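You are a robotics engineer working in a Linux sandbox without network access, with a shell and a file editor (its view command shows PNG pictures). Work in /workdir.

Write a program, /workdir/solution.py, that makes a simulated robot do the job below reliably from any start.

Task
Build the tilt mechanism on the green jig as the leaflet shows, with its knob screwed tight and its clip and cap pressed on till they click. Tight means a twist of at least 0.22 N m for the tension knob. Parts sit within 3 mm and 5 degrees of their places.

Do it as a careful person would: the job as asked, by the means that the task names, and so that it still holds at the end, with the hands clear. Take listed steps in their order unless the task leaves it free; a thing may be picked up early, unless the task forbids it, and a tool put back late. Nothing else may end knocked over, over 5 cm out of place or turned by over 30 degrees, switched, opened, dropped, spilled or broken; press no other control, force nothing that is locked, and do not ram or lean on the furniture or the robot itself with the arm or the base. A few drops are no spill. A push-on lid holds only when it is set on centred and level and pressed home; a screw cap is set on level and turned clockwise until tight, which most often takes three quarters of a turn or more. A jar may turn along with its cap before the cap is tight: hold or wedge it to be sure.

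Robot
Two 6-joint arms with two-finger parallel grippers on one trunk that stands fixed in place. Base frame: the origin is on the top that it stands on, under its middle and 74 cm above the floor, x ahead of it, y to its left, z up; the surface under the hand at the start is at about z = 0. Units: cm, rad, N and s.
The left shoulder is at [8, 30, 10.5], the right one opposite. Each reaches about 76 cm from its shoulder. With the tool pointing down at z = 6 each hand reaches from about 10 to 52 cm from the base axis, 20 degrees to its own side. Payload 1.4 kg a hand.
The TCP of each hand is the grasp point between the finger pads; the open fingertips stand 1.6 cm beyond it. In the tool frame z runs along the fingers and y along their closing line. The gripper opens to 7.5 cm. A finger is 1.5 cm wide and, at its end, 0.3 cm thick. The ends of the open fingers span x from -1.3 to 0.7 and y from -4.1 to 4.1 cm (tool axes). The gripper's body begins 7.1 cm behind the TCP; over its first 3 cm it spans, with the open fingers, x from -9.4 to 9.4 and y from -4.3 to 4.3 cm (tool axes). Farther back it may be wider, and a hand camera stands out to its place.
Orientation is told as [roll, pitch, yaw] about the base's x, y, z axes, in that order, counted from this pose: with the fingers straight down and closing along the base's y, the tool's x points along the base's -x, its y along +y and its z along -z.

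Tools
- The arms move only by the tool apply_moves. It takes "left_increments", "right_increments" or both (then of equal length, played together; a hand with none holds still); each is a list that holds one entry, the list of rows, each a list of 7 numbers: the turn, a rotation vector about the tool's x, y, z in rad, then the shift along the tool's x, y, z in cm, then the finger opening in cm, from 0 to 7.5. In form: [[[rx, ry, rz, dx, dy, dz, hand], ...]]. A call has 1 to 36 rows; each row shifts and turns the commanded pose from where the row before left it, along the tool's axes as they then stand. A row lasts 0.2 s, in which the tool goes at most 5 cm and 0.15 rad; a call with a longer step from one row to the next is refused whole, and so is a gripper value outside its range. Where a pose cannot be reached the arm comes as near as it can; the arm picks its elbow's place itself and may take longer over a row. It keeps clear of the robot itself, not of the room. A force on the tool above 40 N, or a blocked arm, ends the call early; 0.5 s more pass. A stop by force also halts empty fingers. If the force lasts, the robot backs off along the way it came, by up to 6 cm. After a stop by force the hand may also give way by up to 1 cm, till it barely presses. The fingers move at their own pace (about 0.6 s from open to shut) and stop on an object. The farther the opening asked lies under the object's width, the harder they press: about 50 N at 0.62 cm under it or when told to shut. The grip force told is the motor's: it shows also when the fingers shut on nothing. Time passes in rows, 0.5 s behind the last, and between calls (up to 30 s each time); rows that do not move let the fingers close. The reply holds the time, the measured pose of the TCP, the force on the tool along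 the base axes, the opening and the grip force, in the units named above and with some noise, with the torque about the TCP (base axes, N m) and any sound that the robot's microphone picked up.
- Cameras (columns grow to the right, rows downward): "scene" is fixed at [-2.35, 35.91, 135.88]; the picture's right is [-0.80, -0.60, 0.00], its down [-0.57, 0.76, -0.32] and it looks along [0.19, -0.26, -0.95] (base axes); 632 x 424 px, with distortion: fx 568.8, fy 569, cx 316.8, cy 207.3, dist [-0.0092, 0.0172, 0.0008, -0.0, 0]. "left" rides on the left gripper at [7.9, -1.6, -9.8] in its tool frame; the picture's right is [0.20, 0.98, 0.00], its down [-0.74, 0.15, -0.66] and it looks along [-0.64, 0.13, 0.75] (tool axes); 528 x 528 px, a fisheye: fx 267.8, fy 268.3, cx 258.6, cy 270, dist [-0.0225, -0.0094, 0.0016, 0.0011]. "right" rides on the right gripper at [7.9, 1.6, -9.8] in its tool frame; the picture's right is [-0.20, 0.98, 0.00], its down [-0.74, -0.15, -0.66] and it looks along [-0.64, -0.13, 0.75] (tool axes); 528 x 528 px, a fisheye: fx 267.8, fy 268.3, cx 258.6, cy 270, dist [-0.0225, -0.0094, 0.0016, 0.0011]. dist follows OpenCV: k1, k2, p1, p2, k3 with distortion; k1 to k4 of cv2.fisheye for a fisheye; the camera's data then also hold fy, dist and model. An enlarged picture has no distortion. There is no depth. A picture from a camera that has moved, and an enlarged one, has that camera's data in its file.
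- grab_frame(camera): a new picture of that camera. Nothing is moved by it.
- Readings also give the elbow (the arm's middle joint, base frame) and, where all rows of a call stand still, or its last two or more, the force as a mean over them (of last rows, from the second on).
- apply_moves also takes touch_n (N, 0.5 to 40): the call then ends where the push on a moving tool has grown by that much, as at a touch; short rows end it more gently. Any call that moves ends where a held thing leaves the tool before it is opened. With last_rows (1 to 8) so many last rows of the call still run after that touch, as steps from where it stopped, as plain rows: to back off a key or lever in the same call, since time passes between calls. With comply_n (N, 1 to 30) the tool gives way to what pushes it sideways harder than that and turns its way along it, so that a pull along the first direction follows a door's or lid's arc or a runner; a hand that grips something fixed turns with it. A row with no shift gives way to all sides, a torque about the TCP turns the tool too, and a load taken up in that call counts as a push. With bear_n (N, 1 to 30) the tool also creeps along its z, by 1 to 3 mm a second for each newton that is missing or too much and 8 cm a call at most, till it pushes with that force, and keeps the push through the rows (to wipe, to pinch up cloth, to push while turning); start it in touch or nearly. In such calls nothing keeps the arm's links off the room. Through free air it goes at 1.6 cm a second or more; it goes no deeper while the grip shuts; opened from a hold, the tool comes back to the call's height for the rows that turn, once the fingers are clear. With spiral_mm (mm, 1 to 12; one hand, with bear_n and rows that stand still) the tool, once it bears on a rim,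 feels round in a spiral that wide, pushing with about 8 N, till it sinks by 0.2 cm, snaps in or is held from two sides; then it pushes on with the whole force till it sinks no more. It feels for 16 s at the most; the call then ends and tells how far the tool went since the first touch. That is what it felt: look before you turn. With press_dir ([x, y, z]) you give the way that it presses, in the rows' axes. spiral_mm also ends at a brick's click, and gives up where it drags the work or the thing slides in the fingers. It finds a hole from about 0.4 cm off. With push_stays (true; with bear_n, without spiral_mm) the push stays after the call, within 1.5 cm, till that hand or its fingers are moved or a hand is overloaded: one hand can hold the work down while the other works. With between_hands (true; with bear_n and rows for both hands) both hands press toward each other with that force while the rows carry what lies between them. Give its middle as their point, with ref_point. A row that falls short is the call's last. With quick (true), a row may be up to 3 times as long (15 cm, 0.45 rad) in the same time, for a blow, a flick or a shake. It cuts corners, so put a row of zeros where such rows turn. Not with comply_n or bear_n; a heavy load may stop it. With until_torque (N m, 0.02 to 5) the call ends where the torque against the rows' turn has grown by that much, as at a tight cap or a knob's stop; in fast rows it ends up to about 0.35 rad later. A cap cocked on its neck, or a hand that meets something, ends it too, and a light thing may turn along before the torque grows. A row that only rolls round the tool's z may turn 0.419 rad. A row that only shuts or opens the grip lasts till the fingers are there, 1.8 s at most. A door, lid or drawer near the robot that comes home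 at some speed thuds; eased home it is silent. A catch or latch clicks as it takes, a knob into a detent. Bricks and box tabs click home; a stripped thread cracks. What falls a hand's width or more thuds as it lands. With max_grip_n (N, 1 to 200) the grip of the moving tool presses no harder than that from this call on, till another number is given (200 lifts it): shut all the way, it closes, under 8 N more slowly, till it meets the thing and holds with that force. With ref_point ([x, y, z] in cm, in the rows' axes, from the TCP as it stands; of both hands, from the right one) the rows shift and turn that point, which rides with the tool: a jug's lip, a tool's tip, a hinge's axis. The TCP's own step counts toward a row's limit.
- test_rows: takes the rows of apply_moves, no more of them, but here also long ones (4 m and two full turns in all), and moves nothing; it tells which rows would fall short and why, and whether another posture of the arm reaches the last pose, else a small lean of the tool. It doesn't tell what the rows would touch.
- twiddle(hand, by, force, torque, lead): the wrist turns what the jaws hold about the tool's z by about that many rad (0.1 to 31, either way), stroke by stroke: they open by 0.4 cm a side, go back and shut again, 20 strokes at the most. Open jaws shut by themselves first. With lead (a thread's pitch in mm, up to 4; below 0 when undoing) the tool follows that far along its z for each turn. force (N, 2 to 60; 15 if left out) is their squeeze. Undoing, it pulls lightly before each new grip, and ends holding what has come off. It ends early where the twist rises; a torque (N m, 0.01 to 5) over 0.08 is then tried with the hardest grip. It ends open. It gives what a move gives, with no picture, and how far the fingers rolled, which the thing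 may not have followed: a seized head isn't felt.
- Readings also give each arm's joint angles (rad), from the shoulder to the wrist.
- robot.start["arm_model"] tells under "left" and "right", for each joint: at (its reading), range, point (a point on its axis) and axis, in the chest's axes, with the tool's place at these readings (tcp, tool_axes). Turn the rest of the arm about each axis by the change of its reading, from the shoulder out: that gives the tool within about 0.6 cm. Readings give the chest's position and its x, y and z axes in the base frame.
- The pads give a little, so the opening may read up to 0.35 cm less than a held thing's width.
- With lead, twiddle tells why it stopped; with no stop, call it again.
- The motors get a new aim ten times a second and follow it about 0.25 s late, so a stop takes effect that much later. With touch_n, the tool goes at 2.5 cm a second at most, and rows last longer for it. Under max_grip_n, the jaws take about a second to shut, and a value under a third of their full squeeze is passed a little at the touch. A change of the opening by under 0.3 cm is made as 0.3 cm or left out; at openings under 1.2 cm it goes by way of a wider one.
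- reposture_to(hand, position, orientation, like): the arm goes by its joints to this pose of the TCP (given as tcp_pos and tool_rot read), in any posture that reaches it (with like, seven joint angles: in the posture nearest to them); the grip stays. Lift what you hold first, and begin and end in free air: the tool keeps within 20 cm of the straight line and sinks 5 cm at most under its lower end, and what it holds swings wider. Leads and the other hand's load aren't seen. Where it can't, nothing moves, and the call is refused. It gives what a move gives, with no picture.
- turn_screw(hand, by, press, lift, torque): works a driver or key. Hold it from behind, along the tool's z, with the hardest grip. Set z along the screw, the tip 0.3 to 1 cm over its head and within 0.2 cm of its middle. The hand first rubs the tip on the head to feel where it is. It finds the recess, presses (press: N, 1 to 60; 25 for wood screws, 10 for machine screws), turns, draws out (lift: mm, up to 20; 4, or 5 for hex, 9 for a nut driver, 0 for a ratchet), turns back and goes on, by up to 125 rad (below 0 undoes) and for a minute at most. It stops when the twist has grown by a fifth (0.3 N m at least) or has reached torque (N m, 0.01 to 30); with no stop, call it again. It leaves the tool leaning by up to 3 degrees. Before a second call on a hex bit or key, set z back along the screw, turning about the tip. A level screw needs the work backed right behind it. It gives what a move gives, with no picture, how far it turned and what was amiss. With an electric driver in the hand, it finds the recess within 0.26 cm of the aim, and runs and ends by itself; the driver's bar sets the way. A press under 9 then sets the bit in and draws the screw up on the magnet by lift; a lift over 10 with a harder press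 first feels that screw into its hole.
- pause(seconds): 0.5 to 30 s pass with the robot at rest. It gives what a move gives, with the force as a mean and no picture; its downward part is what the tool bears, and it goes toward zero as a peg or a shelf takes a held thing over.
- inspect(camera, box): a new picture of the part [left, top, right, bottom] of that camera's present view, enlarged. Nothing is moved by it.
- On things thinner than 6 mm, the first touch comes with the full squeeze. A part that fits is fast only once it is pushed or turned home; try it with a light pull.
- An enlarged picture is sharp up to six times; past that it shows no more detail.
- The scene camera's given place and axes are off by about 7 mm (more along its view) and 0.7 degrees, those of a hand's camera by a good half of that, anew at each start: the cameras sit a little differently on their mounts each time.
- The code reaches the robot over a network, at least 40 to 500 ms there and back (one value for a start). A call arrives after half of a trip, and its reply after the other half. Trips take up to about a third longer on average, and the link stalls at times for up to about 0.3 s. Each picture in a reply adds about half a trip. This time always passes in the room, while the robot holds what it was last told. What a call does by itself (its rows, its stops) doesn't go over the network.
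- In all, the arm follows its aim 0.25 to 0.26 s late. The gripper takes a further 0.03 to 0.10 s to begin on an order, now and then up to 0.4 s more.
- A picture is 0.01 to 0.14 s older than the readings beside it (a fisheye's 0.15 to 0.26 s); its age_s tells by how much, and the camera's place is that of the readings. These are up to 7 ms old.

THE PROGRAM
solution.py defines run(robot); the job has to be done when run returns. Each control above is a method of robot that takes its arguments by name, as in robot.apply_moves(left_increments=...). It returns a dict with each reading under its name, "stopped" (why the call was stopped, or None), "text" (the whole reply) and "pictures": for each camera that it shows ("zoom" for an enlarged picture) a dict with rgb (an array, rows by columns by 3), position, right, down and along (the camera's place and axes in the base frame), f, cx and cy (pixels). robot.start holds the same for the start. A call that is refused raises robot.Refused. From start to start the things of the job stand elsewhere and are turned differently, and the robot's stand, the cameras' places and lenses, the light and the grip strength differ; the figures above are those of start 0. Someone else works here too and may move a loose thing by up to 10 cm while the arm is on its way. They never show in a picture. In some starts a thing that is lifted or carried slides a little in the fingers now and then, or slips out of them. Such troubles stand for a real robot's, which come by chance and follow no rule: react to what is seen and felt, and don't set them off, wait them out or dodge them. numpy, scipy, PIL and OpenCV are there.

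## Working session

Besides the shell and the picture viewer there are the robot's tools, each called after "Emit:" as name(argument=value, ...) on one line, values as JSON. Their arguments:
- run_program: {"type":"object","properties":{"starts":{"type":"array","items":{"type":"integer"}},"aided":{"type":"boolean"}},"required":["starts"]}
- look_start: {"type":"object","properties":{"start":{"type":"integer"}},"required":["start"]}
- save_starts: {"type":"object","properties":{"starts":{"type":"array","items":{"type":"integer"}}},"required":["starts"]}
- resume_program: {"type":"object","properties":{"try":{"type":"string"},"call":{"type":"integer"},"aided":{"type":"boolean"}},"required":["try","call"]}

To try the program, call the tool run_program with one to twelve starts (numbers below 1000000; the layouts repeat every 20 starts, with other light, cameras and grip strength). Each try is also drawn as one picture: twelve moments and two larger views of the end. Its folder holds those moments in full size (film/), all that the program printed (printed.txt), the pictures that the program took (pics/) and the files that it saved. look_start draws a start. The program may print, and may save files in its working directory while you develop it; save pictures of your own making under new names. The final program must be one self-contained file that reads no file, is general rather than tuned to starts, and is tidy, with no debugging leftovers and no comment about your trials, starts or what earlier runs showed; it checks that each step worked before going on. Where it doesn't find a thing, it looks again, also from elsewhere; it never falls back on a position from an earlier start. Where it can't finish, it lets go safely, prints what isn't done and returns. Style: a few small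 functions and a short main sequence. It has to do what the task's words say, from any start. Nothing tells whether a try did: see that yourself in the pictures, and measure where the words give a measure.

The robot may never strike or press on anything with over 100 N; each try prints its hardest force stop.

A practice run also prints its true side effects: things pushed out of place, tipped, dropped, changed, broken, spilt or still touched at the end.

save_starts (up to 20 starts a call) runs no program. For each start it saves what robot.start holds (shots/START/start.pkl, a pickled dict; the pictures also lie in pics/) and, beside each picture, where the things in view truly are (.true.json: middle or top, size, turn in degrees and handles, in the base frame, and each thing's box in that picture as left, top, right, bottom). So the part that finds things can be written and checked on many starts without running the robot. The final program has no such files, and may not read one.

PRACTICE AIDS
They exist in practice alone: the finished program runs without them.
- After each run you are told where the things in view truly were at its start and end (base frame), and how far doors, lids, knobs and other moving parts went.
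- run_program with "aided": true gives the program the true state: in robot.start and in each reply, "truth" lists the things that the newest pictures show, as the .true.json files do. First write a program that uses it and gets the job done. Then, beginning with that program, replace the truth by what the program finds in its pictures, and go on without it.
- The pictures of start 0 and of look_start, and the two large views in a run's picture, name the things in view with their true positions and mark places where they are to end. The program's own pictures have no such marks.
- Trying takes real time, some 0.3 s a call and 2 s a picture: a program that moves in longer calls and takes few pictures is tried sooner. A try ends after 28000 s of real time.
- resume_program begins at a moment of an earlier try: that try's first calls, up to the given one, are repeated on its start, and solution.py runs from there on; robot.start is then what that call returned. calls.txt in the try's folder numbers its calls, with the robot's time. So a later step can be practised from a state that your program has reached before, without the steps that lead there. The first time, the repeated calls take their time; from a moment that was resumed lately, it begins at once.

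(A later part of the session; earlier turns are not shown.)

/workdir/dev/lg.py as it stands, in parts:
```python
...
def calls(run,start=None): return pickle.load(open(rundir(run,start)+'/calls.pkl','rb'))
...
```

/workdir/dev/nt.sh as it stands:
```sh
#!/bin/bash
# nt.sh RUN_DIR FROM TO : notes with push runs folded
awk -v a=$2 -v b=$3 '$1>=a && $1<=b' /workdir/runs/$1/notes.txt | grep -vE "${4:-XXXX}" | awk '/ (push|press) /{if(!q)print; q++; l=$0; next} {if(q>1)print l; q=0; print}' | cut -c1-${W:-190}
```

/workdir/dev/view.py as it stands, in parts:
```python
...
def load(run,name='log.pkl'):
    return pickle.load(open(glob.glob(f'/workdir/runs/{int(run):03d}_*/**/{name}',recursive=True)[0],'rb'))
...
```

Emit:
run_program(starts=[147,139,119,104,149,150,151,152,153,154,155,156], aided=true)

```text
start 147: the program ran to its end; ended at 1646 s after 1165 calls; force stops 0; side effects: none; picture: runs/029_start147/film.png
truly, at the start (base frame, cm): rubber stop middle [24.9, 17.1, 0.7], turned 97.0 degrees; height lever middle [32.2, 27.4, 0.7], turned 171.0 degrees; rocker housing middle [43.5, 25.8, 2.6], turned -107.0 degrees; pivot pin middle [39.6, -19.9, 2.6], turned -77.0 degrees; spring cup middle [23.6, -28.8, 0.6], turned 15.0 degrees; tension spring middle [50.0, -19.8, 2.0], turned -150.0 degrees; thrust disc middle [32.4, -38.0, 0.5], turned 1.0 degrees; pin clip middle [40.8, -24.6, 3.8], turned -77.0 degrees; tension knob middle [23.1, 1.1, 1.5], turned 161.0 degrees; knob cap middle [16.5, 28.2, 0.9], turned 89.0 degrees; pin rest middle [40.3, -22.3, 1.4], turned -77.0 degrees; mounting plate middle [41.4, -2.0, 6.6], turned -90.0 degrees; stock box middle [69.9, 45.0, 4.5], turned -87.0 degrees; stock box middle [68.9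, -48.0, 5.0], turned -92.0 degrees; tilt mechanism leaflet middle [66.8, -2.0, 13.3], turned -90.0 degrees
truly, at the end (base frame, cm): rubber stop middle [41.4, 5.3, 2.0], turned -105.0 degrees; height lever middle [35.9, 1.9, 2.0], turned -90.0 degrees; rocker housing middle [41.4, -2.0, 5.4], turned -90.0 degrees; pivot pin middle [41.5, -2.5, 3.9], turned -91.0 degrees; spring cup middle [41.4, -8.2, 6.0], turned 59.0 degrees; tension spring middle [41.4, -8.1, 7.7], turned -125.0 degrees; thrust disc middle [41.4, -8.3, 10.1], turned 59.0 degrees; pin clip middle [45.2, -2.6, 4.1], turned -88.0 degrees; tension knob middle [41.3, -8.2, 12.1], turned 151.0 degrees; knob cap middle [41.3, -8.2, 13.7], turned 43.0 degrees
the rubber stop has slipped out of the fingers
the height lever is no longer under the hand
the height lever isn't between the fingers
the height lever has slipped out of the fingers
the spring cup has slipped out of the fingers
the tension knob has slipped out of the fingers
the knob cap has slipped out of the fingers

start 139: the program ran to its end; ended at 1967 s after 1357 calls; force stops 1, the hardest at 42 N; side effects: none; picture: runs/029_start139/film.png
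truly, at the start (base frame, cm): rubber stop middle [28.5, 40.1, 0.7], turned 52.0 degrees; height lever middle [32.1, 51.0, 0.7], turned -137.0 degrees; rocker housing middle [17.1, -0.8, 2.6], turned -166.0 degrees; pivot pin middle [40.6, -14.3, 2.6], turned -88.0 degrees; spring cup middle [51.5, -27.3, 0.6], turned 42.0 degrees; tension spring middle [31.4, -30.1, 2.0], turned 85.0 degrees; thrust disc middle [9.2, -15.6, 0.5], turned 42.0 degrees; pin clip middle [40.9, -19.2, 3.8], turned -88.0 degrees; tension knob middle [28.5, -36.9, 1.5], turned 21.0 degrees; knob cap middle [2.0, 10.7, 0.9], turned 146.0 degrees; pin rest middle [40.8, -16.8, 1.4], turned -88.0 degrees; tilt mechanism leaflet middle [59.8, 14.2, 13.3], turned -92.0 degrees; stock box middle [63.9, -43.0, 5.0], turned -92.0 degrees; mounting plate middle [36.4, 3.0, 6.6], turned -90.0 degrees; stock box middle [64.9, 50.0, 4.5], turned -87.0 degrees
truly, at the end (base frame, cm): height lever middle [30.9, 7.1, 2.0], turned -91.0 degrees; rocker housing middle [36.5, 3.1, 5.4], turned -90.0 degrees; pivot pin middle [36.6, 2.5, 3.9], turned -90.0 degrees; spring cup middle [36.4, -3.3, 6.0], turned 145.0 degrees; tension spring middle [36.4, -3.3, 7.7], turned 129.0 degrees; thrust disc middle [36.4, -3.2, 10.1], turned 72.0 degrees; pin clip middle [40.2, 2.5, 4.1], turned 97.0 degrees; tension knob middle [36.4, -3.2, 12.1], turned 13.0 degrees; knob cap middle [36.4, -3.2, 13.8], turned 176.0 degrees
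the rubber stop has slipped out of the fingers
the height lever has slipped out of the fingers
the rocker housing has slipped out of the fingers
the pin clip has slipped out of the fingers
the spring cup has slipped out of the fingers

start 119: the program ran to its end; ended at 1898 s after 1185 calls; force stops 0; side effects: none; picture: runs/029_start119/film.png
truly, at the start (base frame, cm): rubber stop middle [28.5, 40.1, 0.7], turned 52.0 degrees; height lever middle [32.1, 51.0, 0.7], turned -137.0 degrees; rocker housing middle [17.1, -0.8, 2.6], turned -166.0 degrees; pivot pin middle [40.6, -14.3, 2.6], turned -88.0 degrees; spring cup middle [51.5, -27.3, 0.6], turned 42.0 degrees; tension spring middle [31.4, -30.1, 2.0], turned 85.0 degrees; thrust disc middle [9.2, -15.6, 0.5], turned 42.0 degrees; pin clip middle [40.9, -19.2, 3.8], turned -88.0 degrees; tension knob middle [28.5, -36.9, 1.5], turned 21.0 degrees; pin rest middle [40.8, -16.8, 1.4], turned -88.0 degrees; tilt mechanism leaflet middle [59.8, 14.2, 13.3], turned -92.0 degrees; stock box middle [63.9, -43.0, 5.0], turned -92.0 degrees; mounting plate middle [36.4, 3.0, 6.6], turned -90.0 degrees; stock box middle [64.9, 50.0, 4.5], turned -87.0 degrees
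truly, at the end (base frame, cm): height lever middle [30.9, 7.0, 2.0], turned -90.0 degrees; rocker housing middle [36.4, 3.1, 5.4], turned -90.0 degrees; pivot pin middle [36.6, 2.5, 3.9], turned -90.0 degrees; spring cup middle [51.5, -27.3, 0.6], turned 42.0 degrees; tension spring middle [31.4, -30.1, 2.0], turned 85.0 degrees; thrust disc middle [9.2, -15.6, 0.5], turned 42.0 degrees; pin clip middle [40.3, 2.5, 4.2], turned -90.0 degrees; tension knob middle [28.5, -36.9, 1.5], turned 21.0 degrees; knob cap middle [2.0, 10.7, 0.9], turned 146.0 degrees
the rubber stop has slipped out of the fingers
the pin clip isn't between the fingers
the pin clip lies where no hand gets at it
the pin clip lies where no hand gets at it
the pin clip is no longer under the hand
the pin clip lies where no hand gets at it
the pin clip isn't between the fingers
Stopped: the pin clip isn't between the fingers. Not fitted: pin clip, spring cup, tension spring, thrust disc, tension knob, knob cap.

start 104: the program ran to its end; ended at 1931 s after 1278 calls; force stops 1, the hardest at 41 N; side effects: none; picture: runs/029_start104/film.png
truly, at the start (base frame, cm): rubber stop middle [51.5, 12.7, 0.7], turned 0.0 degrees; height lever middle [30.2, 36.5, 0.7], turned -77.0 degrees; rocker housing middle [32.1, 19.7, 2.6], turned 32.0 degrees; pivot pin middle [41.3, -22.5, 2.6], turned -103.0 degrees; spring cup middle [26.7, -32.5, 0.6], turned 111.0 degrees; tension spring middle [42.5, -44.1, 2.0], turned -52.0 degrees; thrust disc middle [52.7, -26.6, 0.5], turned -162.0 degrees; pin clip middle [40.3, -27.3, 3.8], turned -103.0 degrees; tension knob middle [25.0, -6.0, 1.5], turned -87.0 degrees; knob cap middle [47.2, 17.5, 0.9], turned -38.0 degrees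; pin rest middle [40.8, -24.9, 1.4], turned -103.0 degrees; mounting plate middle [41.4, -2.0, 6.6], turned -90.0 degrees; stock box middle [69.9, 45.0, 4.5], turned -87.0 degrees; stock box middle [68.9, -48.0, 5.0], turned -92.0 degrees; tilt mechanism leaflet middle [66.8, -2.0, 13.3], turned -90.0 degrees
truly, at the end (base frame, cm): height lever middle [35.9, 2.0, 2.0], turned -90.0 degrees; rocker housing middle [41.4, -1.9, 5.4], turned -90.0 degrees; pivot pin middle [41.5, -2.5, 3.9], turned -91.0 degrees; spring cup middle [41.4, -8.3, 6.0], turned 129.0 degrees; tension spring middle [41.4, -8.4, 7.7], turned 15.0 degrees; thrust disc middle [41.4, -8.2, 10.1], turned -149.0 degrees; pin clip middle [45.2, -2.5, 4.1], turned -88.0 degrees; tension knob middle [41.4, -8.2, 12.1], turned -123.0 degrees; knob cap middle [41.4, -8.2, 13.7], turned -83.0 degrees; pin rest middle [40.9, -25.0, 1.4], turned -103.0 degrees
the rubber stop has slipped out of the fingers
the rocker housing has slipped out of the fingers
the pivot pin isn't between the fingers
the pin clip has slipped out of the fingers
the pin clip isn't between the fingers
the pin clip isn't between the fingers
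the spring cup has slipped out of the fingers
the tension spring isn't between the fingers

start 149: the program ran to its end; ended at 1885 s after 1208 calls; force stops 0; side effects: none; picture: runs/029_start149/film.png
truly, at the start (base frame, cm): rubber stop middle [36.2, -2.4, 0.7], turned -17.0 degrees; height lever middle [40.5, 52.8, 0.7], turned 143.0 degrees; rocker housing middle [40.1, 31.4, 2.6], turned -5.0 degrees; pivot pin middle [27.1, -2.1, 2.6], turned -118.0 degrees; spring cup middle [20.5, 16.6, 0.6], turned 121.0 degrees; tension spring middle [27.4, -23.9, 2.0], turned 164.0 degrees; thrust disc middle [41.9, -14.5, 0.5], turned 124.0 degrees; pin clip middle [25.0, -6.4, 3.8], turned -118.0 degrees; tension knob middle [50.9, -19.7, 1.5], turned 88.0 degrees; knob cap middle [18.4, 35.2, 0.9], turned 106.0 degrees; mounting plate middle [41.4, 13.0, 6.6], turned -90.0 degrees; tilt mechanism leaflet middle [65.0, 18.3, 13.3], turned -92.0 degrees; stock box middle [68.9, -33.0, 5.0], turned -92.0 degrees; pin rest middle [26.1, -4.3, 1.4], turned -118.0 degrees; stock box middle [69.9, 60.0, 4.5], turned -87.0 degrees
truly, at the end (base frame, cm): height lever middle [35.9, 17.0, 2.0], turned -91.0 degrees; rocker housing middle [41.5, 13.0, 5.4], turned -90.0 degrees; pivot pin middle [41.6, 12.5, 3.9], turned -90.0 degrees; spring cup middle [41.5, 6.7, 6.0], turned 156.0 degrees; tension spring middle [41.5, 6.6, 7.7], turned -151.0 degrees; thrust disc middle [41.5, 6.7, 10.1], turned 125.0 degrees; pin clip middle [45.3, 12.4, 4.1], turned -92.0 degrees; tension knob middle [41.5, 6.7, 12.1], turned 107.0 degrees; knob cap middle [41.5, 6.7, 13.7], turned -43.0 degrees
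the rocker housing isn't between the fingers
the rocker housing lies where no hand gets at it
the spring cup has slipped out of the fingers

start 150: the program ran to its end; ended at 2220 s after 1456 calls; force stops 0; side effects: none; picture: runs/029_start150/film.png
truly, at the start (base frame, cm): rubber stop middle [22.7, 30.0, 0.7], turned -92.0 degrees; height lever middle [49.1, 53.2, 0.7], turned 77.0 degrees; rocker housing middle [50.3, 40.9, 2.6], turned 8.0 degrees; pivot pin middle [44.5, -15.7, 2.6], turned -112.0 degrees; spring cup middle [34.3, -33.9, 0.6], turned -102.0 degrees; tension spring middle [21.7, -13.2, 2.0], turned 133.0 degrees; thrust disc middle [22.8, 8.6, 0.5], turned -171.0 degrees; pin clip middle [42.8, -20.3, 3.8], turned -112.0 degrees; tension knob middle [59.3, -19.4, 1.5], turned 76.0 degrees; knob cap middle [24.8, 15.6, 0.9], turned -63.0 degrees; pin rest middle [43.7, -18.1, 1.4], turned -112.0 degrees; mounting plate middle [41.4, 8.0, 6.6], turned -90.0 degrees; stock box middle [68.9, -38.0, 5.0], turned -92.0 degrees; tilt mechanism leaflet middle [65.7, 11.1, 13.3], turned -91.0 degrees; stock box middle [69.9, 55.0, 4.5], turned -87.0 degrees
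truly, at the end (base frame, cm): height lever middle [36.0, 12.0, 2.0], turned -90.0 degrees; rocker housing middle [41.4, 8.1, 5.4], turned -90.0 degrees; pivot pin middle [41.5, 7.4, 3.9], turned -90.0 degrees; spring cup middle [41.4, 1.8, 6.0], turned -42.0 degrees; tension spring middle [41.3, 1.8, 7.7], turned 149.0 degrees; thrust disc middle [41.3, 1.7, 10.1], turned -130.0 degrees; pin clip middle [45.2, 7.4, 4.1], turned -89.0 degrees; tension knob middle [41.4, 1.7, 12.1], turned -70.0 degrees; knob cap middle [41.4, 1.7, 13.7], turned -92.0 degrees
the rocker housing has slipped out of the fingers
the spring cup has slipped out of the fingers
the thrust disc has slipped out of the fingers
the tension knob has slipped out of the fingers
the tension knob lies where no hand gets at it
the tension knob lies where no hand gets at it
the tension knob is nowhere to be seen

start 151: the program ran to its end; ended at 1306 s after 866 calls; force stops 0; side effects: none; picture: runs/029_start151/film.png
truly, at the start (base frame, cm): rubber stop middle [24.0, 16.2, 0.7], turned 6.0 degrees; height lever middle [33.6, 43.0, 0.7], turned -83.0 degrees; rocker housing middle [42.9, 33.2, 2.6], turned 3.0 degrees; pivot pin middle [26.7, -10.5, 2.6], turned -67.0 degrees; spring cup middle [44.4, -10.5, 0.6], turned -93.0 degrees; tension spring middle [53.3, -8.3, 2.0], turned -44.0 degrees; thrust disc middle [51.8, -24.4, 0.5], turned 41.0 degrees; pin clip middle [28.7, -14.9, 3.8], turned -67.0 degrees; tension knob middle [12.6, -14.8, 1.5], turned 31.0 degrees; knob cap middle [19.4, 30.6, 0.9], turned -54.0 degrees; pin rest middle [27.8, -12.7, 1.4], turned -67.0 degrees; mounting plate middle [41.4, 8.0, 6.6], turned -90.0 degrees; stock box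 middle [68.9, -38.0, 5.0], turned -92.0 degrees; tilt mechanism leaflet middle [66.8, 8.0, 13.3], turned -90.0 degrees; stock box middle [69.9, 55.0, 4.5], turned -87.0 degrees
truly, at the end (base frame, cm): height lever middle [36.0, 11.9, 2.0], turned -90.0 degrees; rocker housing middle [41.5, 8.0, 5.4], turned -90.0 degrees; pivot pin middle [41.6, 7.4, 3.9], turned -89.0 degrees; spring cup middle [41.5, 1.7, 6.0], turned -13.0 degrees; tension spring middle [41.5, 1.6, 7.7], turned -15.0 degrees; thrust disc middle [41.5, 1.8, 10.1], turned 96.0 degrees; pin clip middle [45.3, 7.4, 4.1], turned -90.0 degrees; tension knob middle [41.5, 1.7, 12.1], turned 110.0 degrees; knob cap middle [41.5, 1.7, 13.7], turned -23.0 degrees
the spring cup is no longer under the hand
the spring cup has slipped out of the fingers
the thrust disc has slipped out of the fingers

start 152: the program crashed; ended at 1043 s after 739 calls; force stops 1, the hardest at 43 N; side effects: none; picture: runs/029_start152/film.png
truly, at the start (base frame, cm): rubber stop middle [22.1, 6.1, 0.7], turned 156.0 degrees; height lever middle [38.7, 49.6, 0.7], turned -156.0 degrees; rocker housing middle [34.4, 31.2, 2.6], turned -173.0 degrees; pivot pin middle [23.0, -3.0, 2.6], turned -73.0 degrees; spring cup middle [20.9, -18.0, 0.6], turned 8.0 degrees; tension spring middle [51.6, -5.7, 2.0], turned 88.0 degrees; thrust disc middle [44.9, -9.2, 0.5], turned -110.0 degrees; pin clip middle [24.6, -7.6, 3.8], turned -73.0 degrees; tension knob middle [45.5, -25.1, 1.5], turned 129.0 degrees; knob cap middle [18.3, 13.9, 0.9], turned 130.0 degrees; mounting plate middle [41.4, 13.0, 6.6], turned -90.0 degrees; stock box middle [68.9, -33.0, 5.0], turned -92.0 degrees; tilt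 mechanism leaflet middle [66.8, 14.4, 13.3], turned -91.0 degrees; pin rest middle [23.9, -5.3, 1.4], turned -73.0 degrees; stock box middle [69.9, 60.0, 4.5], turned -87.0 degrees
truly, at the end (base frame, cm): height lever middle [36.0, 16.9, 2.0], turned -90.0 degrees; rocker housing middle [41.4, 13.1, 5.4], turned -90.0 degrees; pivot pin middle [41.6, 12.5, 3.9], turned -90.0 degrees; spring cup middle [41.5, 6.8, 6.0], turned 139.0 degrees; tension spring middle [51.5, -5.9, 2.0], turned 88.0 degrees; thrust disc middle [44.9, -9.2, 0.5], turned -110.0 degrees; pin clip middle [45.3, 12.5, 4.1], turned -90.0 degrees; tension knob middle [45.5, -25.1, 1.5], turned 129.0 degrees; knob cap middle [18.3, 13.9, 0.9], turned 130.0 degrees
the pin clip has slipped out of the fingers
the spring cup has slipped out of the fingers
the right arm can't reach its goal
Stopped: the tension spring has slipped out of the fingers. Not fitted: tension spring, thrust disc, tension knob, knob cap.
Traceback (most recent call last):
  File "solution.py", line 2087, in run
    try: job(spy)
         ~~~^^^^^
  File "solution.py", line 2096, in job
    work(Cell(robot), list(PARTS))
    ~~~~^^^^^^^^^^^^^^^^^^^^^^^^^^
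  File "solution.py", line 1975, in work
    cell.park(arm)
    ~~~~~~~~~^^^^^
  File "solution.py", line 1356, in park
    self.swing(arm, goal)
    ~~~~~~~~~~^^^^^^^^^^^
  File "solution.py", line 1347, in swing
    raise Trouble(f"the {self.load.part.name} has slipped out of the fingers")
<run_path>.Trouble: the tension spring has slipped out of the fingers

start 153: the program ran to its end; ended at 3561 s after 2307 calls; force stops 0; side effects: tm plate was pushed out of place; picture: runs/029_start153/film.png
truly, at the start (base frame, cm): rubber stop middle [34.1, 26.2, 0.7], turned -14.0 degrees; height lever middle [18.3, 42.7, 0.7], turned 71.0 degrees; rocker housing middle [21.5, 31.5, 2.6], turned -10.0 degrees; pivot pin middle [34.9, -13.6, 2.6], turned -64.0 degrees; spring cup middle [22.9, -9.0, 0.6], turned -103.0 degrees; tension spring middle [43.8, -29.6, 2.0], turned 142.0 degrees; thrust disc middle [22.0, -22.9, 0.5], turned -24.0 degrees; pin clip middle [37.2, -17.9, 3.8], turned -64.0 degrees; tension knob middle [22.0, 5.3, 1.5], turned 97.0 degrees; knob cap middle [27.6, 13.3, 0.9], turned -117.0 degrees; pin rest middle [36.1, -15.7, 1.4], turned -64.0 degrees; mounting plate middle [41.4, 8.0, 6.6], turned -90.0 degrees; tilt mechanism leaflet middle [65.4, 11.9, 13.3], turned -92.0 degrees; stock box middle [68.9, -38.0, 5.0], turned -92.0 degrees; stock box middle [69.9, 55.0, 4.5], turned -87.0 degrees
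truly, at the end (base frame, cm): height lever middle [42.4, 9.3, 2.4], turned -82.0 degrees; rocker housing middle [48.4, 6.4, 6.0], turned -81.0 degrees; pivot pin middle [48.5, 5.7, 4.6], turned -81.0 degrees; spring cup middle [49.3, 0.2, 7.1], turned -79.0 degrees; tension spring middle [49.2, 0.2, 8.8], turned 180.0 degrees; pin clip middle [52.2, 6.3, 4.8], turned -80.0 degrees; tension knob middle [49.2, 0.6, 13.1], turned 72.0 degrees; knob cap middle [41.6, 1.6, 3.1], turned -100.0 degrees
the height lever isn't between the fingers
the pivot pin has slipped out of the fingers
the knob cap doesn't click
the knob cap is no longer under the hand
the knob cap isn't between the fingers
the knob cap lies where no hand gets at it
the knob cap lies where no hand gets at it
the knob cap lies where no hand gets at it
Stopped: the knob cap lies where no hand gets at it. Not fitted: knob cap.

start 154: the program ran to its end; ended at 84 s after 68 calls; force stops 0; side effects: none; picture: runs/029_start154/film.png
truly, at the start (base frame, cm): rubber stop middle [29.0, 40.7, 0.7], turned -114.0 degrees; height lever middle [41.1, 32.7, 0.7], turned 34.0 degrees; rocker housing middle [12.0, 10.5, 2.6], turned -63.0 degrees; pivot pin middle [36.2, -10.3, 2.6], turned -89.0 degrees; spring cup middle [36.2, -35.9, 0.6], turned -45.0 degrees; tension spring middle [25.4, -5.1, 2.0], turned 54.0 degrees; thrust disc middle [49.6, -20.9, 0.5], turned -45.0 degrees; pin clip middle [36.4, -15.1, 3.8], turned -89.0 degrees; tension knob middle [21.2, -11.7, 1.5], turned -85.0 degrees; knob cap middle [27.7, 50.2, 0.9], turned 99.0 degrees; pin rest middle [36.4, -12.7, 1.4], turned -89.0 degrees; mounting plate middle [41.4, 8.0, 6.6], turned -90.0 degrees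; tilt mechanism leaflet middle [66.4, 13.7, 13.3], turned -89.0 degrees; stock box middle [68.9, -38.0, 5.0], turned -92.0 degrees; stock box middle [69.9, 55.0, 4.5], turned -87.0 degrees
truly, at the end (base frame, cm): rubber stop middle [29.0, 40.7, 0.7], turned -114.0 degrees; height lever middle [41.1, 32.7, 0.7], turned 34.0 degrees; rocker housing middle [12.0, 10.5, 2.6], turned -63.0 degrees; pivot pin middle [36.2, -10.3, 2.6], turned -89.0 degrees; spring cup middle [36.2, -35.9, 0.6], turned -45.0 degrees; tension spring middle [25.4, -5.1, 2.0], turned 54.0 degrees; thrust disc middle [49.6, -20.9, 0.5], turned -45.0 degrees; pin clip middle [36.4, -15.1, 3.8], turned -89.0 degrees; tension knob middle [21.2, -11.7, 1.5], turned -85.0 degrees; knob cap middle [27.7, 50.2, 0.9], turned 99.0 degrees
Stopped: the left arm can't reach its goal. Not fitted: rubber stop, height lever, rocker housing, pivot pin, pin clip, spring cup, tension spring, thrust disc, tension knob, knob cap.

start 155: the program ran to its end; ended at 7917 s after 1863 calls; force stops 0; side effects: none; picture: runs/029_start155/film.png
truly, at the start (base frame, cm): rubber stop middle [37.7, 26.6, 0.7], turned -56.0 degrees; height lever middle [25.1, 39.6, 0.7], turned -96.0 degrees; rocker housing middle [37.4, 18.4, 2.6], turned -14.0 degrees; pivot pin middle [36.4, -25.0, 2.6], turned -82.0 degrees; spring cup middle [45.7, -23.8, 0.6], turned 75.0 degrees; tension spring middle [24.6, -21.9, 2.0], turned 50.0 degrees; thrust disc middle [23.0, -6.3, 0.5], turned -86.0 degrees; pin clip middle [37.1, -29.8, 3.8], turned -82.0 degrees; tension knob middle [47.8, -33.6, 1.5], turned -62.0 degrees; knob cap middle [15.6, 19.2, 0.9], turned 93.0 degrees; pin rest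 middle [36.8, -27.4, 1.4], turned -82.0 degrees; mounting plate middle [41.4, -2.0, 6.6], turned -90.0 degrees; stock box middle [69.9, 45.0, 4.5], turned -87.0 degrees; stock box middle [68.9, -48.0, 5.0], turned -92.0 degrees; tilt mechanism leaflet middle [65.1, 1.1, 13.3], turned -90.0 degrees
truly, at the end (base frame, cm): rubber stop middle [41.5, 5.4, 2.0], turned -89.0 degrees; height lever middle [36.0, 2.0, 2.0], turned -90.0 degrees; rocker housing middle [42.3, -0.2, 7.1], turned -127.0 degrees; pivot pin middle [36.4, -25.0, 2.6], turned -82.0 degrees; spring cup middle [45.7, -23.8, 0.6], turned 75.0 degrees; tension spring middle [24.6, -21.9, 2.0], turned 50.0 degrees; thrust disc middle [23.0, -6.3, 0.5], turned -86.0 degrees; pin clip middle [37.1, -29.8, 3.8], turned -82.0 degrees; tension knob middle [47.8, -33.6, 1.5], turned -62.0 degrees; knob cap middle [15.6, 19.2, 0.9], turned 93.0 degrees; pin rest middle [36.8, -27.4, 1.4], turned -82.0 degrees
the rubber stop has slipped out of the fingers
the rocker housing isn't between the fingers
the rocker housing lies where no hand gets at it
the rocker housing lies where no hand gets at it
the rocker housing lies where no hand gets at it
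the rocker housing lies where no hand gets at it
the rocker housing lies where no hand gets at it
Stopped: the rocker housing lies where no hand gets at it. Not fitted: rocker housing, pivot pin, pin clip, spring cup, tension spring, thrust disc, tension knob, knob cap.

start 156: the program ran to its end; ended at 1179 s after 904 calls; force stops 0; side effects: none; picture: runs/029_start156/film.png
truly, at the start (base frame, cm): rubber stop middle [34.7, -8.0, 0.7], turned 47.0 degrees; height lever middle [47.8, 52.5, 0.7], turned 146.0 degrees; rocker housing middle [20.5, 47.2, 2.6], turned -158.0 degrees; pivot pin middle [44.2, -5.1, 2.6], turned -106.0 degrees; spring cup middle [29.8, -24.4, 0.6], turned -141.0 degrees; tension spring middle [19.6, -4.1, 2.0], turned -80.0 degrees; thrust disc middle [26.8, -10.7, 0.5], turned 19.0 degrees; pin clip middle [43.0, -9.8, 3.8], turned -106.0 degrees; tension knob middle [49.2, -23.3, 1.5], turned -81.0 degrees; knob cap middle [23.2, 25.9, 0.9], turned 32.0 degrees; mounting plate middle [41.4, 13.0, 6.6], turned -90.0 degrees; tilt mechanism leaflet middle [64.1, 20.6, 13.3], turned -85.0 degrees; pin rest middle [43.7, -7.5, 1.4], turned -106.0 degrees; stock box middle [68.9, -33.0, 5.0], turned -92.0 degrees; stock box middle [69.9, 60.0, 4.5], turned -87.0 degrees
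truly, at the end (base frame, cm): height lever middle [36.0, 16.9, 2.0], turned -90.0 degrees; rocker housing middle [41.5, 13.0, 5.4], turned -91.0 degrees; pivot pin middle [41.5, 12.4, 3.9], turned -90.0 degrees; spring cup middle [41.4, 6.8, 6.0], turned -81.0 degrees; tension spring middle [41.5, 6.8, 7.7], turned -50.0 degrees; thrust disc middle [41.4, 6.8, 10.1], turned 62.0 degrees; pin clip middle [45.2, 12.4, 4.1], turned -94.0 degrees; tension knob middle [41.4, 6.8, 12.1], turned -88.0 degrees; knob cap middle [41.4, 6.8, 13.7], turned -29.0 degrees
the rocker housing isn't between the fingers
the pivot pin isn't between the fingers
```

```bash
cd /workdir/runs; tail -n 14 029_start154/notes.txt | cut -c1-200; python3 - <<'E'
import pickle,numpy as np
np.set_printoptions(precision=2,suppress=True,linewidth=200)
s,l=pickle.load(open('/workdir/runs/029_start154/calls.pkl','rb'))
print(s['arm_model']['left']['range'])
for i,(n,k,r) in enumerate(l):
    if i>52: print(i,n,r.get('left_tcp_pos'),r.get('left_joint angles'),r['text'][:200].replace('\n','|') if n=='test_rows' else '')
E
```

```text
  28 examine thrust disc scene 0.89 84.99 [8.17 -28.87 -0.03] -0.05 RIGHT 0.05 0.0
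  29 guess rubber stop 0.70 [-12.07 33.01 0.00]
  30 examine rubber stop scene 0.81 64.42 [-12.50 32.71 -0.01] -0.05 RIGHT 0.10 0.0
  34 fingers left 0.92 [0.11 -0.10 -0.02 -0.34 -0.09 -0.54] 2.03
  38 fingers left 0.89 [0.10 -0.07 -0.00 -0.38 -0.10 -0.49] 4.05
  42 fingers left 0.88 [0.09 -0.11 0.01 -0.36 -0.11 -0.52] 6.04
  46 fingers right 0.94 [0.13 -0.02 0.09 0.12 -0.29 -0.21] 2.05
  50 fingers right 0.97 [0.08 -0.03 0.13 0.08 -0.30 -0.16] 4.05
  54 fingers right 0.97 [-0.11 -0.09 0.14 0.10 -0.31 -0.18] 6.04
  58 view left 0.96 [0.26 2.07 -4.41 -0.63 -1.92 -0.69]
  61 view left 0.86 [0.99 -0.76 0.19 -0.18 0.12 -0.23]
  64 view left 0.92 [-0.45 -0.10 -0.09 0.18 -0.48 0.14]
  67 view left 0.94 [0.43 0.02 0.15 0.19 0.54 0.12]
  68 real time 91.78 cpu 12.61
[[-2.58309, 3.01942], [-1.53589, 2.05949], [0.0, 0.0], [0.03491, 3.05433], [-1.53589, 1.53589], [0.03491, 3.10669], [-2.05949, 2.05949]]
53 grab_frame None None 
54 apply_moves [8.02, 51.83, 17.08] [-1.473, -0.195, 0.0, 1.803, 1.339, 1.571, -0.021] 
55 apply_moves [32.69, 16.12, 17.09] [0.476, -0.026, 0.0, 1.665, 1.161, 1.552, -0.051] 
56 pause [32.7, 16.11, 17.09] [0.476, -0.026, 0.0, 1.665, 1.161, 1.552, -0.051] 
57 grab_frame None None 
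58 apply_moves [34.62, 28.89, 20.3] [-0.155, -0.141, 0.0, 1.682, 1.368, 0.986, -1.583] 
59 pause [34.62, 28.87, 20.28] [-0.155, -0.14, 0.0, 1.682, 1.368, 0.984, -1.583] 
60 grab_frame None None 
61 apply_moves [23.86, 10.5, 20.78] [0.805, -0.241, 0.0, 1.719, 1.297, 1.766, 1.103] 
62 pause [23.86, 10.49, 20.78] [0.805, -0.241, 0.0, 1.719, 1.297, 1.766, 1.103] 
63 grab_frame None None 
64 apply_moves [36.89, 13.93, 19.32] [0.618, 0.157, 0.0, 1.401, 1.314, 1.641, -0.972] 
65 pause [36.89, 13.92, 19.33] [0.618, 0.157, 0.0, 1.401, 1.314, 1.641, -0.972] 
66 grab_frame None None 
67 apply_moves [9.56, 49.6, 16.76] [-1.4, -0.25, 0.0, 1.857, 1.363, 1.557, -0.019] 
```

```bash
cd /workdir/runs; F='TROUBLE\|plan \|DROP\|>>\| fallen\|hover\| grip \|FED\|CONFIRM\|THUMB\|NO PLAN\|HUNCH\|SITS\|PECK'; grep "$F" 029_start153/notes.txt | awk '$1>900' | cut -c1-175 | head -60; echo; grep "$F" 029_start152/notes.txt | awk '$1>600' | cut -c1-175
```

```text
 909 grip 3.04 51.80 [0.00 0.00 0.20] [0.65 -0.00 2.48]
 913 PECK knob cap [0.00 0.00 0.00]
 933 FED knob cap -0.46 False [-0.11 0.25 1.12 0.18 -0.16 -0.46] TRUE [0.20 -6.30 13.30] yaw -101.0 tilt 0
 935    >> apply_moves heard: thud
 951 THUMB knob cap False [0.08 0.08 0.12 -0.06 -0.03 -1.40] TRUE [0.20 -6.40 3.10] yaw -100.0 tilt 4
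 967 THUMB knob cap False [0.06 0.02 0.17 -0.11 -0.10 -1.44] TRUE [0.20 -6.40 3.10] yaw -100.0 tilt 4
 969 TROUBLE the knob cap doesn't click
 972 plan knob cap 2.38 left 3.20 -0.79 0.45 [0.00 -6.20 12.80] [0.00 0.00 0.00] goal tilt 0.00 True
 976 fallen knob cap left 0.51 67.70 2 est-true [-1.74 2.68 11.32] tilt 4 est tilt 53.77
 976 hover [-11.16 52.60 -0.00 -2.28 2.32 1.06]
 978 plan knob cap 5.48 left 3.20 -0.20 1.05 [-17.74 -3.74 0.32] [0.00 0.00 0.00] goal tilt 0.40 False
 982 fallen knob cap left 0.66 88.69 2 est-true [-0.90 3.84 10.90] tilt 4 est tilt 57.99
 982 hover [-0.59 4.18 -0.39 0.80 1.16 -0.36]
 995 TROUBLE the knob cap is no longer under the hand
 997 plan knob cap 5.81 left 3.20 -0.19 1.05 [-17.74 -3.74 0.32] [0.00 0.00 0.00] goal tilt 0.40 False
1001 fallen knob cap left 0.62 85.26 2 est-true [0.27 3.85 10.34] tilt 4 est tilt 62.28
1001 hover [-0.69 4.24 -0.26 1.13 0.01 -0.50]
1015 grip 0.00 39.60 [1.60 -0.80 1.20] [1.34 0.02 1.93]
1015 TROUBLE the knob cap isn't between the fingers
1021 fallen knob cap scene 0.64 61.00 2 est-true [-2.56 -0.44 5.82] tilt 4 est tilt 24.79
1023 plan knob cap 4.02 left 3.20 -2.79 0.05 [-18.00 -4.00 0.00] [0.00 0.00 0.00] goal tilt 0.00 False
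1028 fallen knob cap left 0.15 9.71 2 est-true [-1.81 -1.39 6.66] tilt 4 est tilt 17.60
1034 fallen knob cap scene 0.62 60.00 2 est-true [-2.54 -0.44 5.78] tilt 4 est tilt 24.33
1095 HUNCH knob cap [-1.96 -6.78 8.03]
1097 plan knob cap 4.02 left 3.20 -2.79 0.05 [-18.00 -4.00 0.00] [0.00 0.00 0.00] goal tilt 0.00 False
1103 fallen knob cap left 0.27 13.38 2 est-true [-1.53 -1.26 6.80] tilt 4 est tilt 145.41
1109 fallen knob cap scene 0.67 64.00 2 est-true [-2.56 -0.44 5.81] tilt 4 est tilt 24.34
1170 HUNCH knob cap [-1.97 -6.78 8.05]
1172 plan knob cap 4.01 left 3.20 -2.80 0.05 [-18.00 -4.00 0.00] [0.00 0.00 0.00] goal tilt 0.00 False
1178 fallen knob cap left 0.20 6.34 2 est-true [-1.35 -0.13 7.17] tilt 4 est tilt 36.47
1184 fallen knob cap scene 0.65 62.00 2 est-true [-2.54 -0.44 5.77] tilt 4 est tilt 24.35
1245 HUNCH knob cap [-1.96 -6.78 8.02]
1247 plan knob cap 4.02 left 3.20 -2.79 0.05 [-18.00 -4.00 0.00] [0.00 0.00 0.00] goal tilt 0.00 False
1253 fallen knob cap left 0.07 8.75 2 est-true [-3.58 -1.27 7.02] tilt 4 est tilt 22.47
1259 fallen knob cap scene 0.62 59.00 2 est-true [-2.54 -0.44 5.78] tilt 4 est tilt 24.80
1320 HUNCH knob cap [-1.95 -6.78 8.03]
1322 plan knob cap 4.03 left 3.20 -2.79 0.05 [-18.00 -4.00 0.00] [0.00 0.00 0.00] goal tilt 0.00 False
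1328 fallen knob cap left 0.25 12.28 2 est-true [-1.52 -1.29 6.78] tilt 4 est tilt 145.87
1334 fallen knob cap scene 0.64 61.00 2 est-true [-2.55 -0.44 5.79] tilt 4 est tilt 24.28
1395 HUNCH knob cap [-1.97 -6.78 8.04]
1397 plan knob cap 4.01 left 3.20 -2.79 0.05 [-18.00 -4.00 0.00] [0.00 0.00 0.00] goal tilt 0.00 False
1403 fallen knob cap left 0.14 14.68 2 est-true [-3.74 -0.80 8.63] tilt 4 est tilt 16.10
1404 TROUBLE the knob cap lies where no hand gets at it
1409 fallen knob cap scene 0.65 62.00 2 est-true [-2.56 -0.44 5.80] tilt 4 est tilt 24.36
1470 HUNCH knob cap [-1.97 -6.78 8.05]
1472 plan knob cap 4.01 left 3.20 -2.79 0.05 [-18.00 -4.00 0.00] [0.00 0.00 0.00] goal tilt 0.00 False
1478 fallen knob cap left 0.38 37.27 2 est-true [-3.08 -1.50 8.76] tilt 4 est tilt 73.69
1484 fallen knob cap scene 0.65 63.00 2 est-true [-2.57 -0.44 5.84] tilt 4 est tilt 24.81
1545 HUNCH knob cap [-1.98 -6.79 8.08]
1547 plan knob cap 4.02 left 3.20 -2.79 0.05 [-18.00 -4.00 0.00] [0.00 0.00 0.00] goal tilt 0.00 False
1553 fallen knob cap left 0.32 36.68 2 est-true [-3.12 -2.07 6.62] tilt 4 est tilt 73.55
1559 fallen knob cap scene 0.65 63.00 2 est-true [-2.57 -0.44 5.84] tilt 4 est tilt 24.79
1620 HUNCH knob cap [-1.98 -6.79 8.08]
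1622 plan knob cap 4.02 left 3.20 -2.79 0.05 [-18.00 -4.00 0.00] [0.00 0.00 0.00] goal tilt 0.00 False
1628 fallen knob cap left 0.38 36.87 2 est-true [-3.13 -1.43 8.71] tilt 4 est tilt 73.36
1634 fallen knob cap scene 0.65 62.00 2 est-true [-2.55 -0.44 5.79] tilt 4 est tilt 24.31
1695 HUNCH knob cap [-1.97 -6.78 8.03]
1697 plan knob cap 4.01 left 3.20 -2.79 0.05 [-18.00 -4.00 0.00] [0.00 0.00 0.00] goal tilt 0.00 False
1703 fallen knob cap left 0.14 14.49 2 est-true [-3.61 -0.87 8.16] tilt 4 est tilt 17.50
1709 fallen knob cap scene 0.68 64.89 2 est-true [-2.55 -0.44 5.80] tilt 4 est tilt 24.41

 605 fallen spring cup scene 0.58 54.32 1 est-true [-0.05 -0.03 -0.05] tilt 180 est tilt 179.97
 607 plan spring cup 18.45 left 4.20 -0.71 2.45 [-18.00 16.57 2.16] [0.00 0.00 0.00] goal tilt 1.70 False
 612 fallen spring cup left 0.69 75.62 1 est-true [0.63 -0.49 -0.01] tilt 180 est tilt 178.87
 612 hover [-0.86 -0.70 -0.00 0.67 -0.45 0.04]
 624 grip 4.07 52.90 [0.10 -1.00 2.20] [-0.13 0.00 0.86]
 637 plan spring cup 5.35 left 4.20 -1.57 1.05 [-18.16 16.16 0.76] [0.00 0.00 0.00] goal tilt 0.40 False
 641 fallen spring cup left 0.20 31.78 1 est-true [0.45 -1.15 1.39] tilt 0 est tilt 89.97
 643 fallen spring cup left 0.68 124.10 0 est-true [-0.16 0.24 -0.03] tilt 0 est tilt 0.09
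 643 hover [-89.99 0.00 0.14 0.04 2.16 -2.03]
 645 plan spring cup 1.10 left 4.20 0.79 0.35 [0.00 -6.20 5.38] [0.00 0.00 0.00] goal tilt 0.00 True
 649 fallen spring cup left 0.88 170.60 0 est-true [-0.21 0.16 -0.05] tilt 0 est tilt 0.39
 649 hover [0.36 0.04 -0.00 -0.05 -0.07 -0.02]
 661 grip 4.08 53.70 [0.30 0.80 -0.20] [0.34 -0.00 1.86]
 665 PECK spring cup [0.00 0.00 0.00]
 698 FED spring cup 0.10 False [-0.41 -0.36 -0.18 0.05 0.01 0.10] TRUE [0.10 -6.20 6.00] yaw 139.0 tilt 0
 703 CONFIRM spring cup 0.88 [0.06 -0.22 0.00 0.11 -0.04 0.20] TRUE [0.10 -6.20 6.00] yaw 139.0 tilt 0
 708 plan tension spring 1.17 right 3.40 0.53 0.45 [0.00 -6.20 5.68] [0.00 0.00 0.00] goal tilt 0.00 True
 714 hover [-0.05 0.06 -0.00 -0.22 -0.23 -0.18]
 728 grip 3.31 53.00 [1.80 1.40 -0.10] [0.81 0.00 2.81]
 731 TROUBLE the right arm can't reach its goal
 731 PRACTICE DROP at row 0 of 4
```

```bash
cd /workdir; W=170 dev/nt.sh 029_start153 740 935 "refit|XXX" | head -70; W=200 dev/nt.sh 029_start152 714 735
```

```text
 740    push 0.17 lag -0.02 off [0.25 0.54 -0.12 0.00 0.08 0.17] [4.20 -3.00 4.10] 3.63
 742    press 0.12 0.59 lag 0.60 off [-0.20 -0.22 -0.06 -0.03 0.01 -0.12] [0.50 -1.50 11.10] 3.63
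 746    jig 0.83 257.69 [-0.24 0.37 0.28 0.00 0.00 -0.47]
 746 FED thrust disc 0.14 False [-0.54 0.05 -0.16 0.03 0.06 0.14] TRUE [0.10 -6.20 10.20] yaw -9.0 tilt 1
 751 sight thrust disc 0.98 78.58 [-0.36 -0.41 0.00 0.11 0.01 0.24] 9.48
 751 CONFIRM thrust disc 0.98 [-0.36 -0.41 0.00 0.11 0.01 0.24] TRUE [0.10 -6.20 10.10] yaw -9.0 tilt 0
 751 CHECKPOINT tension knob
 756 plan tension knob 0.36 left 4.99 -0.74 0.35 [0.00 -6.20 10.58] [0.00 0.00 0.00] goal tilt 0.00 True
 760 examine tension knob left 0.61 125.82 [-19.28 -3.07 0.13] 7.36 RIGHT 0.41 0.4
 761 guess tension knob 0.35 [-18.16 -4.04 0.00]
 762 examine tension knob left 0.60 124.71 [-19.26 -3.09 0.11] 7.03 RIGHT 0.42 0.0
 762 hover [-0.22 -0.14 4.90 0.18 -0.32 0.14]
 766 sight tension knob 0.75 151.41 [-0.38 -0.17 -0.23 -0.05 -0.01 0.00] 0.13
 770 sight tension knob 0.73 142.42 [-0.11 -0.04 0.02 -0.02 -0.00 -0.03] 0.10
 772 grip 4.84 52.50 [0.40 2.00 -0.60] [0.45 -0.00 2.26]
 775 CHECKPOINT tension knob held
 776 PECK tension knob [0.00 0.00 0.00]
 780    jig 0.92 256.75 [-0.08 0.54 0.19 0.06 0.04 -0.35]
 780 align miss [0.02 0.23 -0.19 0.17 0.04 -0.62] est-true [0.03 -0.13 -0.09] tilt 0
 786    jig 0.91 250.85 [-0.10 0.51 0.23 0.09 0.07 -0.36]
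 786 align miss [0.03 0.13 -0.09 -0.07 -0.01 -0.05] est-true [0.08 -0.19 -0.07] tilt 0
 786    push 2.27 lag 0.02 off [-0.03 -0.13 0.09 0.10 0.01 2.27] [-3.70 1.90 -2.70] 4.84
 794    press 0.20 1.19 lag 0.71 off [-0.57 -0.55 0.01 -0.03 0.02 -0.20] [2.50 -2.10 13.90] 4.84
 798    jig 0.93 242.70 [-0.03 0.60 0.18 -0.00 0.13 -0.38]
 798 FED tension knob 0.65 False [-0.39 0.10 0.04 0.14 -0.17 0.64] TRUE [0.00 -6.20 12.80] yaw 90.0 tilt 0
 798 stroke 35 0.50
 804 turned True [0.32 0.47 -0.06] [1.02 -0.34 -0.29 0.13 0.28 -0.36] 4.80
 809 turned True [0.16 -0.25 0.06] [0.99 -0.23 0.00 0.10 0.22 -0.32] 4.80
 814 turned True [0.16 0.27 0.07] [1.23 -0.42 -0.75 0.06 0.25 -0.38] 4.84
 819 turned True [-0.05 -0.10 0.08] [1.12 -0.38 -0.35 0.08 0.33 -0.29] 4.84
 824 turned True [0.48 0.65 0.09] [1.21 -0.46 -1.18 0.07 0.26 -0.33] 4.84
 829 turned True [0.04 0.19 0.09] [1.19 -0.51 -0.69 0.09 0.30 -0.34] 4.80
 834 turned True [0.18 0.36 0.07] [1.19 -0.51 -0.81 0.07 0.26 -0.28] 4.80
 839 turned True [0.57 0.69 0.11] [1.23 -0.42 -0.63 0.09 0.33 -0.36] 4.80
 844 turned True [0.10 0.21 0.06] [1.06 -0.36 -0.75 0.08 0.33 -0.29] 4.80
 849 turned True [0.48 0.73 0.05] [1.19 -0.50 -1.50 0.11 0.31 -0.23] 4.80
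 854 turned True [-0.11 0.07 0.11] [1.03 -0.61 -0.90 0.09 0.31 -0.22] 4.80
 859 turned True [0.19 0.15 0.06] [1.32 -0.51 -0.61 0.10 0.36 -0.23] 4.80
 864 turned True [0.63 0.84 -0.03] [1.33 -0.46 -0.35 0.09 0.31 -0.40] 4.77
 869 turned True [-0.39 -0.29 0.07] [1.22 -0.42 -0.35 0.12 0.38 -0.31] 4.74
 874 turned True [0.09 0.42 0.08] [1.37 -0.52 -0.89 0.10 0.37 -0.35] 4.71
 879    >> apply_moves stopped in row 11 (left hand): the torque grew by the amount asked; the commanded pose is now the measured one
 879 turned False [0.04 0.17 -0.25] [0.00 0.00 0.00 0.00 0.00 0.00] 4.68
 881    twist [0.08 0.09 0.15] [1.19 0.05 -2.20 -0.15 0.29 -0.30] 4.68
 883    twist [0.06 0.03 0.46] [1.60 -0.08 -3.99 -0.12 0.31 -0.28] 4.68
 885    twist [0.19 -0.26 0.59] [1.16 -0.25 -3.76 -0.12 0.32 -0.29] 4.68
 888 CHECKPOINT knob cap
 893 plan knob cap 1.52 left 3.20 -0.79 0.45 [0.00 -6.20 12.80] [0.00 0.00 0.00] goal tilt 0.00 True
 897 examine knob cap left 0.88 99.76 [-13.87 5.22 0.18] -0.13 RIGHT 0.21 0.0
 897 hover [0.08 0.26 -0.00 -0.07 -0.08 0.20]
 901 sight knob cap 0.87 100.16 [0.08 0.23 -0.00 -0.07 0.03 -0.04] 0.14
 907 sight knob cap 0.96 111.97 [0.10 0.26 -0.00 -0.01 -0.02 0.01] 0.15
 909 grip 3.04 51.80 [0.00 0.00 0.20] [0.65 -0.00 2.48]
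 912 CHECKPOINT knob cap held
 913 PECK knob cap [0.00 0.00 0.00]
 917    jig 0.31 79.50 [-0.06 0.30 0.19 -0.01 0.12 -0.33]
 917 align miss [-0.30 -0.87 -0.97 0.05 -0.05 -0.51] est-true [0.03 -0.04 0.04] tilt 1
 922    jig 0.32 80.78 [-0.00 0.24 0.23 0.04 0.12 -0.27]
 922 align miss [0.17 -0.11 -0.94 -0.02 -0.11 0.11] est-true [0.03 0.01 0.03] tilt 0
 922    push 1.39 lag 0.00 off [-0.17 0.11 0.94 0.03 0.11 1.39] [3.80 -3.40 2.50] 3.04
 929    press 0.90 0.82 lag -0.15 off [0.05 -0.02 -0.03 -0.00 -0.03 -0.90] [4.60 -3.80 2.30] 3.04
 933    jig 0.26 56.98 [-0.05 0.22 0.15 -0.03 0.09 -0.33]
 933 FED knob cap -0.46 False [-0.11 0.25 1.12 0.18 -0.16 -0.46] TRUE [0.20 -6.30 13.30] yaw -101.0 tilt 0
 935    >> apply_moves heard: thud
 714 examine tension spring right 0.68 56.00 [10.04 -18.96 -0.19] 0.27 RIGHT 0.36 0.0
 714 hover [-0.05 0.06 -0.00 -0.22 -0.23 -0.18]
 717 sight tension spring 0.51 41.68 [0.01 -0.01 0.00 0.10 0.24 -0.03] -0.23
 725 sight tension spring 0.50 40.88 [0.06 0.02 -0.00 -0.24 -0.12 0.04] -0.19
 728 grip 3.31 53.00 [1.80 1.40 -0.10] [0.81 0.00 2.81]
 731    refit 0.42 20.79 [-0.01 -0.15 0.02 0.03 0.00 0.03] slid 0.57 34.05 [-0.03 -5.90 0.03 0.01 0.01 -0.18] TAKEN
 731 CHECKPOINT tension spring held
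 731 TROUBLE the right arm can't reach its goal
 731 PRACTICE DROP at row 0 of 4
 735 real time 832.86 cpu 110.18
```

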